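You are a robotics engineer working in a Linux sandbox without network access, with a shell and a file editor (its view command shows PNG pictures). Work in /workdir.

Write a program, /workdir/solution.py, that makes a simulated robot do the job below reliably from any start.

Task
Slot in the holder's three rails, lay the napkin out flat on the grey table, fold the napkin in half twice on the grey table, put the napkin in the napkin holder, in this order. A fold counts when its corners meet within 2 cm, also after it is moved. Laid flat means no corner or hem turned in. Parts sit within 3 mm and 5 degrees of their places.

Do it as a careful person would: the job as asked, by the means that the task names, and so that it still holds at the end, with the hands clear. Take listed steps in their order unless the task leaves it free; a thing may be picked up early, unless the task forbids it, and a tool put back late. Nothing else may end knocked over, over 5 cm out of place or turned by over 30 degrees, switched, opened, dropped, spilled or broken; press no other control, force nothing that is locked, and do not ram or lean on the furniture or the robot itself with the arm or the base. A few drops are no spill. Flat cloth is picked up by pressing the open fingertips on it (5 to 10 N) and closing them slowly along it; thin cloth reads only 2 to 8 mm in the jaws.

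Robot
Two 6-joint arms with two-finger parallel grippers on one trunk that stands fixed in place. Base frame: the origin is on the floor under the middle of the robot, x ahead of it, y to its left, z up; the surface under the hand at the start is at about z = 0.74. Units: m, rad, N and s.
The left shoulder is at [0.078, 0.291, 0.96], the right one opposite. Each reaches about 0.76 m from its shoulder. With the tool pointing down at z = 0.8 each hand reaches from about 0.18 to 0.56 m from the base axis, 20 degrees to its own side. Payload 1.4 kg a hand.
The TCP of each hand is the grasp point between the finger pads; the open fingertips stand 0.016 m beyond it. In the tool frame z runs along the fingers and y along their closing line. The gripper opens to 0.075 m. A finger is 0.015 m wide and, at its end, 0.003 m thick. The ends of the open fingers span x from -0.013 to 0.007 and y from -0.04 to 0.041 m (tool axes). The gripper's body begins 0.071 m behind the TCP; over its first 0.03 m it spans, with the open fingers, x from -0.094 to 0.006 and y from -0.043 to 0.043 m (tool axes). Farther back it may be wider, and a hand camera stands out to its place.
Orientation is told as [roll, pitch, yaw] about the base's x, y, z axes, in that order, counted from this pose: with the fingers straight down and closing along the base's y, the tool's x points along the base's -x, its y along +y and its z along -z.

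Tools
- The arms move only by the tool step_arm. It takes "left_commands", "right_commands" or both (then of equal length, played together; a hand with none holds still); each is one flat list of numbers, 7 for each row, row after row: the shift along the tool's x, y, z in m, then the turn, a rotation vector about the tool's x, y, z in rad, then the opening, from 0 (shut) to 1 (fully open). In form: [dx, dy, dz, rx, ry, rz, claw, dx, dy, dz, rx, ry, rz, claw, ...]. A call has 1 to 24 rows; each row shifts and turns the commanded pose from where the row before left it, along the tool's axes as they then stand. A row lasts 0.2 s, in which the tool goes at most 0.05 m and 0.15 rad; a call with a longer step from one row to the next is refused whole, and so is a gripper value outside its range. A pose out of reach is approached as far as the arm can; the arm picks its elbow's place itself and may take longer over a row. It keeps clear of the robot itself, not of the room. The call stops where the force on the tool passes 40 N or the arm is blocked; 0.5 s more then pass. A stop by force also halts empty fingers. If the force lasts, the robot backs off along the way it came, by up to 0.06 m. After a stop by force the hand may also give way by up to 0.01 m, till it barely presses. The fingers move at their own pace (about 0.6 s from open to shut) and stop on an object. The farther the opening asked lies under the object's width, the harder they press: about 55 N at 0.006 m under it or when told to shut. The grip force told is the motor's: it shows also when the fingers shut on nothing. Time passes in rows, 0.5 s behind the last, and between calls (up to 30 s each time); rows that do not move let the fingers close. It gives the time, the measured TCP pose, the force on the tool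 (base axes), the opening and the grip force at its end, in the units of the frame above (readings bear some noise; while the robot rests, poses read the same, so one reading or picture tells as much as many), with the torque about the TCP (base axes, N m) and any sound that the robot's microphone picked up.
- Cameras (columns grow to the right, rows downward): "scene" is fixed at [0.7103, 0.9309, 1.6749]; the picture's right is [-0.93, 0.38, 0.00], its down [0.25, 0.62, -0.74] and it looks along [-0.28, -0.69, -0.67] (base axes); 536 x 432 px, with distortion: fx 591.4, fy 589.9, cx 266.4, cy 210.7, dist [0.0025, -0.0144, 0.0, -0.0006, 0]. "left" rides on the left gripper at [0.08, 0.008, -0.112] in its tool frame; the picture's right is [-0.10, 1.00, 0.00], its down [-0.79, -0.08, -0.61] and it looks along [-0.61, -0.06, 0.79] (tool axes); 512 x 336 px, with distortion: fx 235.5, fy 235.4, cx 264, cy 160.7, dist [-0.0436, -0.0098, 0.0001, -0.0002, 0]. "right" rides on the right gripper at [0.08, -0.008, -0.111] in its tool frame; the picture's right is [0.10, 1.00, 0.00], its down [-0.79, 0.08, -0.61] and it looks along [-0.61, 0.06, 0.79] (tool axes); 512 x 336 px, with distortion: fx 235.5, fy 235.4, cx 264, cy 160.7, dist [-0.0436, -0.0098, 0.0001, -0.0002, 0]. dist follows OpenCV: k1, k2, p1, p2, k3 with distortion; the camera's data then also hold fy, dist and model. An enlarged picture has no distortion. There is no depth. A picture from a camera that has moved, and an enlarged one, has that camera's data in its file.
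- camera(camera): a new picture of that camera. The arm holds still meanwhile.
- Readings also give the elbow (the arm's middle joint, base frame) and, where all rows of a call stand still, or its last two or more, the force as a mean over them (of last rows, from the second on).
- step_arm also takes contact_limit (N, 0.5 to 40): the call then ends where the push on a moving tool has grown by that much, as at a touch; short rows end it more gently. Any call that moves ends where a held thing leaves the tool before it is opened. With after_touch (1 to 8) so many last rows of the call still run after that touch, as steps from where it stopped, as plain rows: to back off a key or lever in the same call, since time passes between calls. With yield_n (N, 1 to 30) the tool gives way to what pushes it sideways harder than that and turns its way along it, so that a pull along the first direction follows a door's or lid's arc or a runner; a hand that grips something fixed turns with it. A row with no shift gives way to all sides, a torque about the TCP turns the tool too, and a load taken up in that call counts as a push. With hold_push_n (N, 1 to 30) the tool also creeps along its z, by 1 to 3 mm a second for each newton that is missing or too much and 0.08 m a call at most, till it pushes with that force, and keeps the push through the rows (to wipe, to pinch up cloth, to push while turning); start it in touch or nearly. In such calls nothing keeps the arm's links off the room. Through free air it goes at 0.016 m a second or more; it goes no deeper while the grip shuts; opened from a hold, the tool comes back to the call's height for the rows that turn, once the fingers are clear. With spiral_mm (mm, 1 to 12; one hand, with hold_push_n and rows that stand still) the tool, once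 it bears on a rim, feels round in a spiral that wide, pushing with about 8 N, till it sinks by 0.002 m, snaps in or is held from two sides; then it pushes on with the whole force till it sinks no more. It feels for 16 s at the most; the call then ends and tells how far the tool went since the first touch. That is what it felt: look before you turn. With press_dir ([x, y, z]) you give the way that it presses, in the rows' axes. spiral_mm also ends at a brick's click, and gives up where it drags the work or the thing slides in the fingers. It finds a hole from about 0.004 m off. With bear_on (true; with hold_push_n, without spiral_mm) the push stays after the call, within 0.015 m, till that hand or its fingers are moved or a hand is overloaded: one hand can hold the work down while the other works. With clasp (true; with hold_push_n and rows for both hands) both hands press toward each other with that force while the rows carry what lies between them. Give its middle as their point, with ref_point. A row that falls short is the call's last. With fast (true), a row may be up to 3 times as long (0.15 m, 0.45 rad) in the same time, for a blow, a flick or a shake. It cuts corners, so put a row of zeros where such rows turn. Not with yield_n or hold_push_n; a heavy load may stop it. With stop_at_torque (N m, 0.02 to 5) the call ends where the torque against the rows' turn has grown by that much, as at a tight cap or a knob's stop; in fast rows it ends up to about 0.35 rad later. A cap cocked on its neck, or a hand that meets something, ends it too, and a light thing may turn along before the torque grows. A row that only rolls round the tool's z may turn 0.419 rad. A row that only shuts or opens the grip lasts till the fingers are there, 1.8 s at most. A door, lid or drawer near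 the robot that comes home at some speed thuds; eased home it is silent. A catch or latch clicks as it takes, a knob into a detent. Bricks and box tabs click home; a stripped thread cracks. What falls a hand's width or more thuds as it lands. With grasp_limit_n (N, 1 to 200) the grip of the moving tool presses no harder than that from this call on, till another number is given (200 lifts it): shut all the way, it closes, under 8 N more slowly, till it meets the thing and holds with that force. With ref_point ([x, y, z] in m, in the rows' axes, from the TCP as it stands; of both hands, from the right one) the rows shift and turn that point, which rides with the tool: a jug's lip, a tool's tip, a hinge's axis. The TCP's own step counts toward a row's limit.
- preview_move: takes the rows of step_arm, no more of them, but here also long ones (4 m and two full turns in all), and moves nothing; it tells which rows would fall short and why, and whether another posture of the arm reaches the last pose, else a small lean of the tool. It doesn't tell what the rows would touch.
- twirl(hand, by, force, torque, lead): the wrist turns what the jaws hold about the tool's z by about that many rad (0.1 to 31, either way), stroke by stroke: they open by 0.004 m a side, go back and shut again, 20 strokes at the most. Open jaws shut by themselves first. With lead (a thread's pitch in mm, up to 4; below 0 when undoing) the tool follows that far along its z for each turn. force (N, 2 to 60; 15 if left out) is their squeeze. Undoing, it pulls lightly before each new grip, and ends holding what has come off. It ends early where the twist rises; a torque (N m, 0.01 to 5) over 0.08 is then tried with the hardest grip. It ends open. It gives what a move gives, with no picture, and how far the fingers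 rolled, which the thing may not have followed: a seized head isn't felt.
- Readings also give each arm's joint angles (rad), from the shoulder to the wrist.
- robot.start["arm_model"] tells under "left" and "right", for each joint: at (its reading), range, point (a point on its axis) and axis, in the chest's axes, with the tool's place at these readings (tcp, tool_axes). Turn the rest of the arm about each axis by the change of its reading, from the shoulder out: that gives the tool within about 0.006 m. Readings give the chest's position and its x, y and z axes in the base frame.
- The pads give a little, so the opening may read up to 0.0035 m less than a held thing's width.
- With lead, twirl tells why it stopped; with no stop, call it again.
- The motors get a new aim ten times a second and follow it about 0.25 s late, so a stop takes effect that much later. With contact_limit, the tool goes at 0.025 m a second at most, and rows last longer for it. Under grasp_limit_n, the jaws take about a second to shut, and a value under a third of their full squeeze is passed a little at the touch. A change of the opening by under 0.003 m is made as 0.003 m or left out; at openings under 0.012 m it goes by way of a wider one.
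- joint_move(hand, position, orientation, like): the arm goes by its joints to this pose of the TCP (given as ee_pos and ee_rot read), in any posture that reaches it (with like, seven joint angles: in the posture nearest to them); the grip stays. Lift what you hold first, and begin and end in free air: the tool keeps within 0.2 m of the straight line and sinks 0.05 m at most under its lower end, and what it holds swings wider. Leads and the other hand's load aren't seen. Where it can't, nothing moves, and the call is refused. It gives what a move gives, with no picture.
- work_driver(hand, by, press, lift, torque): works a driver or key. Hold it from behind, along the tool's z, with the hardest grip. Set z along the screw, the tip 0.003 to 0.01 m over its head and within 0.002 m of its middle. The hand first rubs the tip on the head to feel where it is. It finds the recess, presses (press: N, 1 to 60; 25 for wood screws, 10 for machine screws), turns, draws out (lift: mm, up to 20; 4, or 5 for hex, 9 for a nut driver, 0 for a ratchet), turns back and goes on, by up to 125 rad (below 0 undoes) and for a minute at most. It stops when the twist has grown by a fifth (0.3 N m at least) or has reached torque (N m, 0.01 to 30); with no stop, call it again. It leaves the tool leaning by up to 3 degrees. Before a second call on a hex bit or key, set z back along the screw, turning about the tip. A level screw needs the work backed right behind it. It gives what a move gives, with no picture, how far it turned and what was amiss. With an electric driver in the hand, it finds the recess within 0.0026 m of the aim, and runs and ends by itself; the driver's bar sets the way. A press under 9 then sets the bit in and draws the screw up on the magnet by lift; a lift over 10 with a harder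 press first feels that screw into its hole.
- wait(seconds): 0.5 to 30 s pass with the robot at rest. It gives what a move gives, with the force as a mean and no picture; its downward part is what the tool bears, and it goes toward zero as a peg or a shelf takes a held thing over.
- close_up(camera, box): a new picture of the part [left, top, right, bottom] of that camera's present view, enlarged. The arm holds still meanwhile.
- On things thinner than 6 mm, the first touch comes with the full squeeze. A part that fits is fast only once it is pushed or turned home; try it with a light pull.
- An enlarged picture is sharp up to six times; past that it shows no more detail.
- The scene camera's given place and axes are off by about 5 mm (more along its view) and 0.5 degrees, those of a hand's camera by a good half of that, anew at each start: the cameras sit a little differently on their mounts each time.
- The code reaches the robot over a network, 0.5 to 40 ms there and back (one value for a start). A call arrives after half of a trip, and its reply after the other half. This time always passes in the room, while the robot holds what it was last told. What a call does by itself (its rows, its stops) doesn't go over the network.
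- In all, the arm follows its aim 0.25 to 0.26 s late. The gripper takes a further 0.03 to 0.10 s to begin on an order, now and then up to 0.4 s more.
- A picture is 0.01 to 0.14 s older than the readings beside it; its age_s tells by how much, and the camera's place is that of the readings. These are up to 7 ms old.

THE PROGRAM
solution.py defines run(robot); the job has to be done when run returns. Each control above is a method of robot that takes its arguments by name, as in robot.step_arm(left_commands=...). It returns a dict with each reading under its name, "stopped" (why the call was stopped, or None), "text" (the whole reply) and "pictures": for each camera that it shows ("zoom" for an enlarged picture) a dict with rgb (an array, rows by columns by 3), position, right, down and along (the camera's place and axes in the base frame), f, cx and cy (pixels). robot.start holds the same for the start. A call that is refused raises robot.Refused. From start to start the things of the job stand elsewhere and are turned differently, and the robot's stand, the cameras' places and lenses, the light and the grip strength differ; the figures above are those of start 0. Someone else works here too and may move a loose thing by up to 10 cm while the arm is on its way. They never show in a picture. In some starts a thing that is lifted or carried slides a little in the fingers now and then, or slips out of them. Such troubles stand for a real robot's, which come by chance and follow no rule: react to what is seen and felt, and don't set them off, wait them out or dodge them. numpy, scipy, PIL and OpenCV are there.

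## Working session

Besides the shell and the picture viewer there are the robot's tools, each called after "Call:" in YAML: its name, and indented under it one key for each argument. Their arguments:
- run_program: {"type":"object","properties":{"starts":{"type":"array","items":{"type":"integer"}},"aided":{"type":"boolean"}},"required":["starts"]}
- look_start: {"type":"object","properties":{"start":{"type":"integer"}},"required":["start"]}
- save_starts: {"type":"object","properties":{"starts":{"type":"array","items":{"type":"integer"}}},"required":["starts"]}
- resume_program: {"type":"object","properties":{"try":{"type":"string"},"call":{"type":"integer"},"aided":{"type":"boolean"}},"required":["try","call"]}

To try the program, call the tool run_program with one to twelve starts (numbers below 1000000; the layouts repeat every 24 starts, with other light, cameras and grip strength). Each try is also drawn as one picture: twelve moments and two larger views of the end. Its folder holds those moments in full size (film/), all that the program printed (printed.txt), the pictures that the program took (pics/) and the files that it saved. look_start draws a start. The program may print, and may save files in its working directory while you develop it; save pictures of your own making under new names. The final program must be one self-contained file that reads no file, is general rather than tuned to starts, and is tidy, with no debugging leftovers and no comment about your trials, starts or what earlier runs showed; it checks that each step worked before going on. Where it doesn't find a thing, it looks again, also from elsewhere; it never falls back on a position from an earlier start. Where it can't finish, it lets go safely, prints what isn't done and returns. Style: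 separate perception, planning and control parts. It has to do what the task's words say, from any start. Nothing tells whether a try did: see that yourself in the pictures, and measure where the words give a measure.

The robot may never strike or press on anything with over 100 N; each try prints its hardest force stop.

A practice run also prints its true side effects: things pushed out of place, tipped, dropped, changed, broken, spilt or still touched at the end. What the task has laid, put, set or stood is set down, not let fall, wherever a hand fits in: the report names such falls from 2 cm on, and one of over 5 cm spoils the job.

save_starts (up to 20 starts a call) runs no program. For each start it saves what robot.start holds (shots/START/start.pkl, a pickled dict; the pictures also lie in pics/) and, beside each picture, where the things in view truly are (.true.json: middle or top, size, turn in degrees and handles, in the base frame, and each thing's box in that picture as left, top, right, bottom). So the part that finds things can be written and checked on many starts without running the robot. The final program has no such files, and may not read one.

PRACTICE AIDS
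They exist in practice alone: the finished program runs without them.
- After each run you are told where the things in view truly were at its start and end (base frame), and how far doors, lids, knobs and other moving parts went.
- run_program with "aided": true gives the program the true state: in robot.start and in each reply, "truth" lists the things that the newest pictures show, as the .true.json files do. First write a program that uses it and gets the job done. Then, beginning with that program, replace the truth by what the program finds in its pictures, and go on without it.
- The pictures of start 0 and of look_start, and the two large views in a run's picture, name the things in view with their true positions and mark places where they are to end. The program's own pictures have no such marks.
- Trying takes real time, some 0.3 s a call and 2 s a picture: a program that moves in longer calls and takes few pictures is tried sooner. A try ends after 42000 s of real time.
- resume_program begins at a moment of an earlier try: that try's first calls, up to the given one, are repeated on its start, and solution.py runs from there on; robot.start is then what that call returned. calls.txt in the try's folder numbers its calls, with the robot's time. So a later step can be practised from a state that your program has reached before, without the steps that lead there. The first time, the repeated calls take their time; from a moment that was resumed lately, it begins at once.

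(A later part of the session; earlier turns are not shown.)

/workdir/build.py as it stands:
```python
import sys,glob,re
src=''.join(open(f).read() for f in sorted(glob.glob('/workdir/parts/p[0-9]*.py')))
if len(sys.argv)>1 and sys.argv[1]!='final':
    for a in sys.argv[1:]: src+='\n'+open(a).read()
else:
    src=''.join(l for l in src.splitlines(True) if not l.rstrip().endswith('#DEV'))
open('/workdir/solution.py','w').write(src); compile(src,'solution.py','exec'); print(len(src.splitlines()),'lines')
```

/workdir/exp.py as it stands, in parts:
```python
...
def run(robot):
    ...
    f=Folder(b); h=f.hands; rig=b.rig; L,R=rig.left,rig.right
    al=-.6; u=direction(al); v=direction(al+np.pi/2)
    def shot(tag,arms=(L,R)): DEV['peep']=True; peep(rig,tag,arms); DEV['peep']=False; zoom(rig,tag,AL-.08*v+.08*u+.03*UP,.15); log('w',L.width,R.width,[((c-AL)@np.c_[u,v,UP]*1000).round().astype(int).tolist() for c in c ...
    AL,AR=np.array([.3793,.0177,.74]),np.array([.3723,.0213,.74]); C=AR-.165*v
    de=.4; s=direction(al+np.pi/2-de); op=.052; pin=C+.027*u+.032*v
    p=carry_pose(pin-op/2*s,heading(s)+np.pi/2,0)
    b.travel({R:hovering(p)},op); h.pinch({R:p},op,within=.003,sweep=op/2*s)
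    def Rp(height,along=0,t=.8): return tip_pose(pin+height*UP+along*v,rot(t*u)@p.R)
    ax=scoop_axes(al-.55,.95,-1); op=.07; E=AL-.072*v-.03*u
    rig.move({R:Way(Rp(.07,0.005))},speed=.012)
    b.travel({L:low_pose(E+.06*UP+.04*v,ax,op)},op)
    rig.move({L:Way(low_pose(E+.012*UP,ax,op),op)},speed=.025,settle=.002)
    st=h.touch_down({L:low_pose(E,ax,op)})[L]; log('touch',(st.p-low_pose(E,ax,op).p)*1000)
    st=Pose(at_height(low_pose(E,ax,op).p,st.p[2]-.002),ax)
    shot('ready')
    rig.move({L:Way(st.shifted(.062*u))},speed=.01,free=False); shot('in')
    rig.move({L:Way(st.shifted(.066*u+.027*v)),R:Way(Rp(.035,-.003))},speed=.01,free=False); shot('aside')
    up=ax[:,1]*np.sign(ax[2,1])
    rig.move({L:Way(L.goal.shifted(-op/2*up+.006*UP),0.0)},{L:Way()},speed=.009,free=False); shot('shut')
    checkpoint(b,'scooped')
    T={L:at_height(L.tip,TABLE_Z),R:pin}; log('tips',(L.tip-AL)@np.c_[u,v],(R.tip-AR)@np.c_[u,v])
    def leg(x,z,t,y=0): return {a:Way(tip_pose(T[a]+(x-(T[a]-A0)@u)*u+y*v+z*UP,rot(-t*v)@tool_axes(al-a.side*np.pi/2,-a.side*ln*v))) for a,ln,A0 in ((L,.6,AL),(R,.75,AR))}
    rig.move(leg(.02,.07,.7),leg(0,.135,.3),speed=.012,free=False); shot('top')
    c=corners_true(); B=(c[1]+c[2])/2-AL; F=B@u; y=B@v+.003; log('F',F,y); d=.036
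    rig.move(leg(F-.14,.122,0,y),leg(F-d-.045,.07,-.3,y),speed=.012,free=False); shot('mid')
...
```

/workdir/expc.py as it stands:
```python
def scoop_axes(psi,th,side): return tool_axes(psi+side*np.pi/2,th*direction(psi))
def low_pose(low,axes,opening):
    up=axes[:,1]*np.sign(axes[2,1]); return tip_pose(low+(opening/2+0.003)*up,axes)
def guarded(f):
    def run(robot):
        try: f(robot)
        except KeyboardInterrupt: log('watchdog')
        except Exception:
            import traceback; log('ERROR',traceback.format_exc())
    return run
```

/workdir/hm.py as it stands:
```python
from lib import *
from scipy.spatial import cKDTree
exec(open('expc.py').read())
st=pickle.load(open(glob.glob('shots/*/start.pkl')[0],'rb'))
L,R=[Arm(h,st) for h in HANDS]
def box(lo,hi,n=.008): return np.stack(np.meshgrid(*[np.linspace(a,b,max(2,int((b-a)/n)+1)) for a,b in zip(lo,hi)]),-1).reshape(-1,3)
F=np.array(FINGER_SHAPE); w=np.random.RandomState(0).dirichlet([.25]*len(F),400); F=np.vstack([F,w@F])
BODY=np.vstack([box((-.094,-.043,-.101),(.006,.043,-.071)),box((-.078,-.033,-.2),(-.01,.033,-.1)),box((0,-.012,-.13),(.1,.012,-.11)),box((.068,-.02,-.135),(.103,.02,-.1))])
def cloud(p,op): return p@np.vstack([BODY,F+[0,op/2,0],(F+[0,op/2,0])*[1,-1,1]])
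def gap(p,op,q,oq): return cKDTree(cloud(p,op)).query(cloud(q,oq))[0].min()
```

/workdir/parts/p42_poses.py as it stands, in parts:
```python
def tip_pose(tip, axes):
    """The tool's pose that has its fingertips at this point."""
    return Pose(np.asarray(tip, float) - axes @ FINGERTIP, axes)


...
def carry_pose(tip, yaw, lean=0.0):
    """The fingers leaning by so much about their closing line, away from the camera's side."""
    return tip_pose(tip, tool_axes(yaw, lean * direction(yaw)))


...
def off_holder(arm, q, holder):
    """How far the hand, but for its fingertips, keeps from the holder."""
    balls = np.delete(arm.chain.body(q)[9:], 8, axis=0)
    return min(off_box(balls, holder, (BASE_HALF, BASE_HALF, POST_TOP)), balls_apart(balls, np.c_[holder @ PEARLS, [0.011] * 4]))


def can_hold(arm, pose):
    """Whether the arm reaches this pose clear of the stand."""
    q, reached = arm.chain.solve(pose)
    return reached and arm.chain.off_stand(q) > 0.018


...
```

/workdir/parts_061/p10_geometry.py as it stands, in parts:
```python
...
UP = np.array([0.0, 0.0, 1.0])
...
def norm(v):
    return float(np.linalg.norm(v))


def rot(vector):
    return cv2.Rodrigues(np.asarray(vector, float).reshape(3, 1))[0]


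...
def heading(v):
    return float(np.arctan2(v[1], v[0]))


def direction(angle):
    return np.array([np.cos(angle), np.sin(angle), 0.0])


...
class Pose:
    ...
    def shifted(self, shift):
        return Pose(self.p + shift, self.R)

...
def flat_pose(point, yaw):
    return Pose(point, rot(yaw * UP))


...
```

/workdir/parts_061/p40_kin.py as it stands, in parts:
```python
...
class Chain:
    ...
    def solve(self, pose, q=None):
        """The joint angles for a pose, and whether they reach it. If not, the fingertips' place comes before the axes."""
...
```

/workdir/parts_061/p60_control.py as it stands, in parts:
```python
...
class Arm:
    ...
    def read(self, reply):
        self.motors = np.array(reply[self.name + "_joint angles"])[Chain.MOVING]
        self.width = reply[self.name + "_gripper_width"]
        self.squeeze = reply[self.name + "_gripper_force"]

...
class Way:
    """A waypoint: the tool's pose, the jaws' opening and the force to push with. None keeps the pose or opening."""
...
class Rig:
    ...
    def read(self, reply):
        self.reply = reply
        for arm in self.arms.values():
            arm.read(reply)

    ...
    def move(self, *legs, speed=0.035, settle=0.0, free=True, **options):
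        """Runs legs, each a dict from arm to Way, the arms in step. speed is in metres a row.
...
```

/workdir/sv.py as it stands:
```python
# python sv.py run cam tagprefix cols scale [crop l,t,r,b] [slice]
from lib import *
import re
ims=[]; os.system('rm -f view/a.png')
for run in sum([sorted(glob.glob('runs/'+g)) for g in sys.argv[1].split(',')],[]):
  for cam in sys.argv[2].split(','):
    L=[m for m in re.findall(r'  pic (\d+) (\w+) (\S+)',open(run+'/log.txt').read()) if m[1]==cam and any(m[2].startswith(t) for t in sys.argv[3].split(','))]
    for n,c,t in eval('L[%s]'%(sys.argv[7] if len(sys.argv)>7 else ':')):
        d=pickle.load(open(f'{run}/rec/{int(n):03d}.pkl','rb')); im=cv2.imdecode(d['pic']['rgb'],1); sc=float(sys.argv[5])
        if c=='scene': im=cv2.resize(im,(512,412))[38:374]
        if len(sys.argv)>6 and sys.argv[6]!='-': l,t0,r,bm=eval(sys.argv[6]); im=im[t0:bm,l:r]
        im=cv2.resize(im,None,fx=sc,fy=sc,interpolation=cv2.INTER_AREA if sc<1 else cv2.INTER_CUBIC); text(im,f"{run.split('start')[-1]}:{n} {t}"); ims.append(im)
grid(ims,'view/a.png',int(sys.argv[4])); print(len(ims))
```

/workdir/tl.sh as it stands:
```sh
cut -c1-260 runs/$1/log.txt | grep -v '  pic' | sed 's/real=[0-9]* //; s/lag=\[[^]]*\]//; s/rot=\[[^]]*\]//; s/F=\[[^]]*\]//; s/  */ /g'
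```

Call:
resume_program:
  try: "064_start114"
  call: 272
  aided: true

```text
start 114: the program ran to its end; ended at 435 s after 53 calls; force stops 1, the hardest at 40 N; side effects: none; picture: runs/069_start114/film.png
truly, at the start (base frame, m): rhinestone rail middle [0.264, 0.147, 0.752], turned 85.0 degrees; rhinestone rail middle [0.327, 0.24, 0.752], turned 79.0 degrees; rhinestone rail middle [0.381, 0.214, 0.752], turned -87.0 degrees; napkin middle [0.458, -0.144, 0.755], its own corners [[0.508, -0.11, 0.741], [0.546, -0.179, 0.751], [0.445, -0.303, 0.741], [0.383, -0.041, 0.741]], 37% lying open; grey table top [0.595, -0.07, 0.74], turned -90.0 degrees; napkin holder top [0.54, 0.205, 0.748], turned -90.0 degrees; napkin holder middle [0.54, 0.205, 0.766], turned -90.0 degrees; little drawer middle [0.344, 0.455, 0.755], turned -90.0 degrees; little drawer middle [0.499, 0.415, 0.755], turned -90.0 degrees; little drawer middle [0.344, 0.58, 0.755], turned -90.0 degrees; chest top middle [0.505, 0.558, 0.755], turned -90.0 degrees
truly, at the end (base frame, m): rhinestone rail middle [0.539, 0.091, 0.76], turned -180.0 degrees; rhinestone rail middle [0.538, 0.321, 0.76], turned -180.0 degrees; rhinestone rail middle [0.654, 0.206, 0.76], turned -90.0 degrees; napkin middle [0.449, -0.14, 0.744], its own corners [[0.51, -0.11, 0.767], [0.551, -0.116, 0.741], [0.56, -0.126, 0.743], [0.565, -0.128, 0.745]], 26% lying open; grey table top [0.595, -0.07, 0.74], turned -90.0 degrees; napkin holder top [0.54, 0.206, 0.748], turned -90.0 degrees; little drawer middle [0.344, 0.455, 0.755], turned -90.0 degrees; little drawer middle [0.344, 0.58, 0.755], turned -90.0 degrees; little drawer middle [0.499, 0.415, 0.755], turned -90.0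 degrees; red tape gun middle [0.449, -0.576, 0.769], turned 10.0 degrees; chest top middle [0.505, 0.558, 0.755], turned -90.0 degrees; napkin holder middle [0.54, 0.206, 0.766], turned -90.0 degrees; brown carton left bottom flap middle [0.358, -0.765, 0.748], turned to 0.0 degrees (shut 90.0, open 0.0); chest base middle [0.495, 0.73, 0.812], turned -90.0 degrees; brown carton left wall middle [0.445, -0.765, 0.748], turned to 2.0 degrees (shut 90.0, open 0.0); brown carton front bottom flap middle [0.354, -0.79, 0.742], turned to 0.0 degrees (shut 90.0, open 0.0)
truly, parts that move: brown carton left bottom flap turns from 90 (shut) to 0 (open) degrees: 0 at the start, 0 to 0 on the way, 0 at the end; brown carton left wall turns from 90 (shut) to 0 (open) degrees: 2 at the start, 2 to 2 on the way, 2 at the end; brown carton front bottom flap turns from 90 (shut) to 0 (open) degrees: 0 at the start, 0 to 0 on the way, 0 at the end
```

```bash
cd /workdir; sh tl.sh 069_start114 | grep -v 'NAPKIN\| t=' | cut -c1-150 | tail -30; python sv.py 069_start114 left,scene ready,in,aside,shut,top,mid,land,open,done,end 5 0.75 - :
```

```text
 cal chi 0.0 err [0. 0. 0.]
 cal chi 0.0 err [0. 0. 0.]
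 slips {'right': np.float64(-1.6)}
 pressed right [-0.4 -0.6 0.4] tilt 0.2
 widths {'right': 0.0017} 0.052
touch [ 1.627 -2.7975 2.788 ]
w 0.0706 0.0017 [[-25, -19, 1], [308, -4, 1], [322, -6, 2], [-11, -9, 1]]
 TEXT stopped in row 4 (left hand): the force on the tool passed its limit at 40 N (the readings are from after the stop); the commanded pose is now t
w 0.0709 0.0017 [[-24, -24, 1], [308, -4, 1], [322, -6, 2], [-11, -9, 1]]
w 0.0709 0.0017 [[24, -17, 1], [312, -4, 1], [327, -7, 2], [11, -6, 24]]
w 0.0023 0.0017 [[35, -18, 2], [313, -5, 1], [327, -7, 2], [10, -1, 34]]
CHECKPOINT scooped call 299
tips [ 0.0365 -0.0468] [ 0.0249 -0.1445]
w 0.0023 0.002 [[-16, -21, 112], [217, -15, 1], [230, -18, 2], [-17, 2, 159]]
F 0.22347935326546206 -0.013374024064071878
w 0.0023 0.0017 [[125, -42, 56], [216, -14, 1], [230, -18, 2], [129, -14, 101]]
w 0.0023 0.0017 [[166, -45, 4], [216, -14, 1], [230, -18, 1], [165, -14, 40]]
w 0.0201 0.0198 [[160, -42, 6], [217, -13, 1], [230, -17, 2], [171, -36, 50]]
w 0.0201 0.0198 [[180, -32, 27], [217, -13, 1], [230, -17, 3], [236, -15, 5]]
FOLD2 xy gaps [ 5. 13. 18. 41. 52. 58.]
CHECKPOINT quarter call 325
19
```

View /workdir/view/a.png

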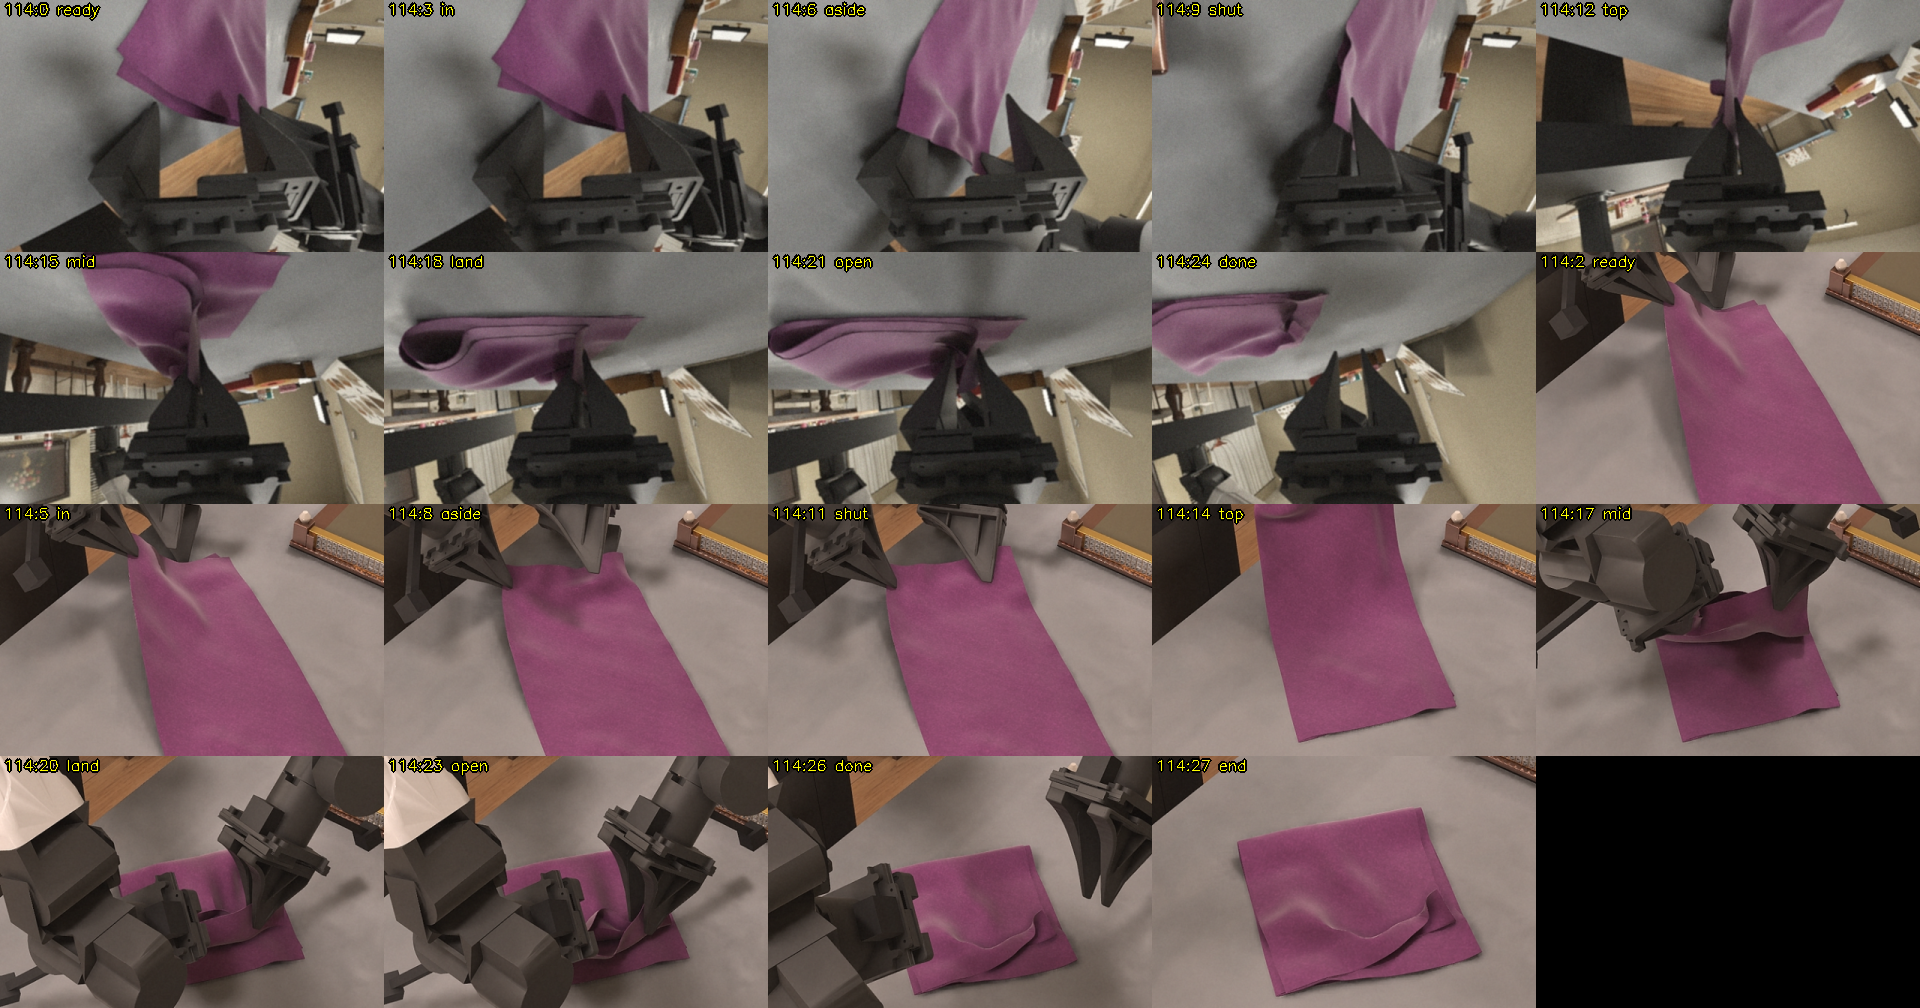

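```bash
cd /workdir; python - <<'E'
s=open('exp.py').read()
s=s.replace("st.p[2]-.002),ax)\n","st.p[2]+.003),ax); rig.move({L:Way(st)},speed=.012,settle=.002)\n")
s=s.replace("E=AL-.072*v-.03*u","E=AL-.078*v-.035*u").replace("st.shifted(.062*u)","st.shifted(.062*u)").replace("st.shifted(.066*u+.027*v)","st.shifted(.066*u+.033*v)")
s=s.replace("rig.move({R:Way(Rp(.07,0.005))}","rig.move({R:Way(Rp(.075,0.005))}")
open('exp.py','w').write(s)
E
cp exp.py exp_turn.py; python build.py expc.py exp.py
```

```text
2507 lines
```

Call:
resume_program:
  try: "064_start114"
  call: 272
  aided: true

```text
start 114: the program ran to its end; ended at 439 s after 56 calls; force stops 0; side effects: none; picture: runs/070_start114/film.png
truly, at the start (base frame, m): rhinestone rail middle [0.264, 0.147, 0.752], turned 85.0 degrees; rhinestone rail middle [0.327, 0.24, 0.752], turned 79.0 degrees; rhinestone rail middle [0.381, 0.214, 0.752], turned -87.0 degrees; napkin middle [0.458, -0.144, 0.755], its own corners [[0.508, -0.11, 0.741], [0.546, -0.179, 0.751], [0.445, -0.303, 0.741], [0.383, -0.041, 0.741]], 37% lying open; grey table top [0.595, -0.07, 0.74], turned -90.0 degrees; napkin holder top [0.54, 0.205, 0.748], turned -90.0 degrees; napkin holder middle [0.54, 0.205, 0.766], turned -90.0 degrees; little drawer middle [0.344, 0.455, 0.755], turned -90.0 degrees; little drawer middle [0.499, 0.415, 0.755], turned -90.0 degrees; little drawer middle [0.344, 0.58, 0.755], turned -90.0 degrees; chest top middle [0.505, 0.558, 0.755], turned -90.0 degrees
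truly, at the end (base frame, m): rhinestone rail middle [0.539, 0.091, 0.76], turned -180.0 degrees; rhinestone rail middle [0.538, 0.321, 0.76], turned -180.0 degrees; rhinestone rail middle [0.654, 0.206, 0.76], turned -90.0 degrees; napkin middle [0.423, -0.172, 0.746], its own corners [[0.457, -0.092, 0.741], [0.544, -0.145, 0.741], [0.554, -0.153, 0.742], [0.438, -0.112, 0.743]], 29% lying open; grey table top [0.595, -0.07, 0.74], turned -90.0 degrees; napkin holder top [0.54, 0.206, 0.748], turned -90.0 degrees; little drawer middle [0.344, 0.455, 0.755], turned -90.0 degrees; little drawer middle [0.344, 0.58, 0.755], turned -90.0 degrees; little drawer middle [0.499, 0.415, 0.755], turned -90.0 degrees; red tape gun middle [0.449, -0.576, 0.769], turned 10.0 degrees; chest top middle [0.505, 0.558, 0.755], turned -90.0 degrees; napkin holder middle [0.54, 0.206, 0.766], turned -90.0 degrees; brown carton left bottom flap middle [0.358, -0.765, 0.748], turned to 0.0 degrees (shut 90.0, open 0.0); chest base middle [0.495, 0.73, 0.812], turned -90.0 degrees; brown carton left wall middle [0.445, -0.765, 0.748], turned to 2.0 degrees (shut 90.0, open 0.0); brown carton front bottom flap middle [0.354, -0.79, 0.742], turned to 0.0 degrees (shut 90.0, open 0.0)
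truly, parts that move: brown carton left bottom flap turns from 90 (shut) to 0 (open) degrees: 0 at the start, 0 to 0 on the way, 0 at the end; brown carton left wall turns from 90 (shut) to 0 (open) degrees: 2 at the start, 2 to 2 on the way, 2 at the end; brown carton front bottom flap turns from 90 (shut) to 0 (open) degrees: 0 at the start, 0 to 0 on the way, 0 at the end
```

```bash
cd /workdir; sh tl.sh 070_start114 | grep -v 'NAPKIN\| t=' | cut -c1-150 | tail -16; python sv.py 070_start114 left,scene ready,in,aside,shut,land,open,end 7 0.7 60,0,450,336 :
```

```text
 widths {'right': 0.0017} 0.052
touch [ 1.6573 -3.4673 3.0604]
w 0.0709 0.0017 [[-29, -21, 1], [305, -4, 1], [321, -7, 2], [-14, -13, 1]]
w 0.0709 0.0017 [[4, -35, 19], [305, -4, 1], [321, -7, 2], [-2, -33, 3]]
w 0.0709 0.0017 [[37, -3, 17], [306, -5, 1], [321, -7, 2], [35, 2, 1]]
w 0.0 0.0017 [[0, -6, 17], [306, -5, 1], [321, -7, 2], [10, 1, 4]]
CHECKPOINT scooped call 302
tips [ 0.0305 -0.0469] [ 0.0245 -0.1411]
w 0.0 0.002 [[-94, -67, 33], [231, -43, 1], [245, -45, 2], [-80, -70, 30]]
F 0.2380945952885243 -0.04093567678315449
w 0.0 0.002 [[130, -47, 1], [227, -42, 1], [240, -44, 2], [124, -76, 2]]
w 0.0 0.002 [[126, -47, 1], [228, -41, 1], [241, -43, 2], [122, -74, 3]]
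w 0.0201 0.0198 [[126, -47, 1], [227, -42, 1], [240, -44, 2], [122, -74, 3]]
w 0.0201 0.0198 [[126, -47, 1], [228, -41, 1], [241, -42, 2], [122, -74, 3]]
FOLD2 xy gaps [ 13. 28. 102. 111. 115. 123.]
CHECKPOINT quarter call 328
13
```

View /workdir/view/a.png

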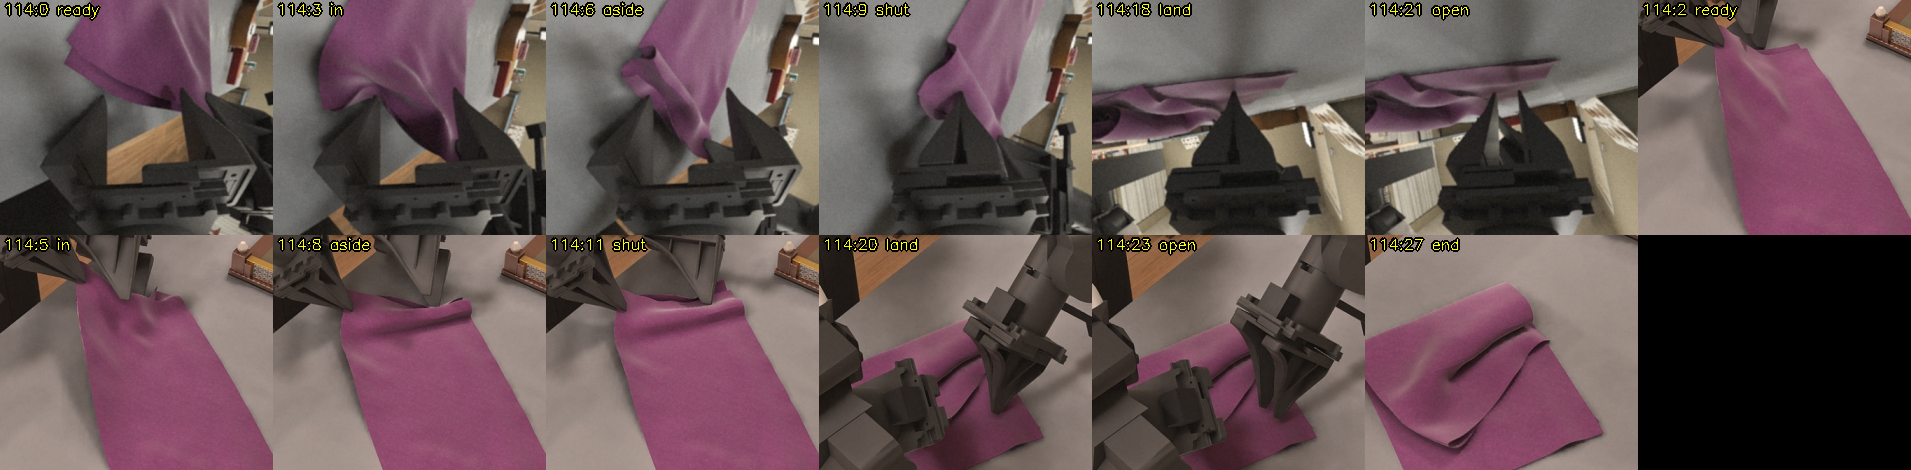

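```bash
cd /workdir; cat > t44.py <<'E'
from hm import *
from scipy.optimize import differential_evolution as DE
al=-.6; u=direction(al); v=direction(al+np.pi/2); A=np.array([.3793,.0177,.74]); M=np.c_[u,v,UP]
pin=A-.133*v+.027*u; H=flat_pose([.54,.205,.74],0)
def prof(h,a=.024):
    w=a*np.arccosh(1+h/a); s=np.linspace(0,w,40); P=np.c_[s,a*(np.cosh((w-s)/a)-1)]
    rest=.133-np.sqrt(h*h+2*h*a); P=np.vstack([P,np.c_[w+np.linspace(0,max(rest,.001),10),np.zeros(10)]]); return P
FF=F[::3]; BB=BODY[::5]
def ev(x,side,de,show=False):
    rel,th,ro,dv,h,t=x; op=.075
    s=direction(al+np.pi/2-de); p=carry_pose(pin,heading(s)+np.pi/2,0); Rp=tip_pose(pin+h*UP,rot(t*u)@p.R)
    ax=scoop_axes(al-rel,th,side); ax=rot(-ro*ax[:,2])@ax; sg=np.sign(scoop_axes(al-rel,th,side)[2,1])
    Lp=tip_pose(pin+(.035-.027)*u+dv*v+.006*UP+(op/2+.002)*sg*ax[:,1],ax)
    P=prof(h); out=[]
    for pts,sign in (((FF+[0,op/2,0])*[1,-sg,1],-1),(np.vstack([(FF+[0,op/2,0])*[1,sg,1],BB]),1)):
        q=(Lp@pts-pin)@M; q[:,0]+=.027
        d=np.linalg.norm(q[:,None,1:]-P[None],axis=-1).min(1); below=(q[:,1]<0)&(q[:,2]<h)|(q[:,2]<np.interp(q[:,1],P[:,0],P[:,1]))
        d=np.where(below,-d,d)*sign
        out.append(np.where(q[:,0]>0,d,np.hypot(np.maximum(d,0),q[:,0])).min())
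    cl=Lp@np.vstack([BB,FF+[0,op/2,0],(FF+[0,op/2,0])*[1,-1,1]]); T=cKDTree(Rp@np.vstack([BB,FF,FF*[1,-1,1]]))
    g=min(T.query(cl-k*u)[0].min() for k in (0,.03,.06)); z=(Lp@BB)[:,2].min()-.74
    if show: print(side,de,np.round(x,3),'cloth',np.round(out,4),'gap %.3f z %.3f'%(g,z),can_hold(L,Lp),can_hold(L,Lp.shifted(-.06*u)),can_hold(R,Rp),off_holder(L,L.chain.solve(Lp)[0],H))
    return -min(min(out),g-.015,z-.005)+.004*ro
for side in (-1,1):
  for de in (.4,.1):
    for hmax in (.06,.105):
      r=DE(ev,[(0,1.1),(.6,1.15),(0,1.57),(-.03,.04),(.03,hmax),(.5,1.3)],args=(side,de),maxiter=25,popsize=8,seed=0,polish=False); ev(r.x,side,de,True)
E
python t44.py
```

```text
-1 0.4 [ 0.418  1.136  0.609 -0.012  0.059  1.296] cloth [0.0094 0.0205] gap 0.025 z 0.014 True False False 0.06727874090216074
-1 0.4 [0.247 1.148 0.57  0.006 0.104 1.277] cloth [0.0111 0.0194] gap 0.027 z 0.016 True False False 0.07775797792926731
-1 0.1 [ 0.363  1.135  0.6   -0.01   0.058  1.295] cloth [0.0097 0.0244] gap 0.025 z 0.015 True False False 0.07308878201804883
-1 0.1 [0.233 1.1   0.623 0.004 0.093 1.293] cloth [0.0112 0.0186] gap 0.026 z 0.018 True False False 0.08269259602091948
1 0.4 [ 0.43   0.83   1.073 -0.025  0.054  1.268] cloth [0.008  0.0138] gap 0.023 z 0.013 False False False 0.07595991492822882
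1 0.4 [ 0.069  0.677  1.354 -0.004  0.097  1.196] cloth [0.0172 0.0173] gap 0.036 z 0.022 False False False 0.17212080374981753
1 0.1 [ 0.33   0.835  0.984 -0.028  0.059  1.297] cloth [0.0146 0.0111] gap 0.025 z 0.015 False False False 0.0831628506560406
1 0.1 [ 0.034  0.666  1.394 -0.002  0.096  0.857] cloth [0.0173 0.0174] gap 0.033 z 0.022 False False True 0.16826268410679612
```

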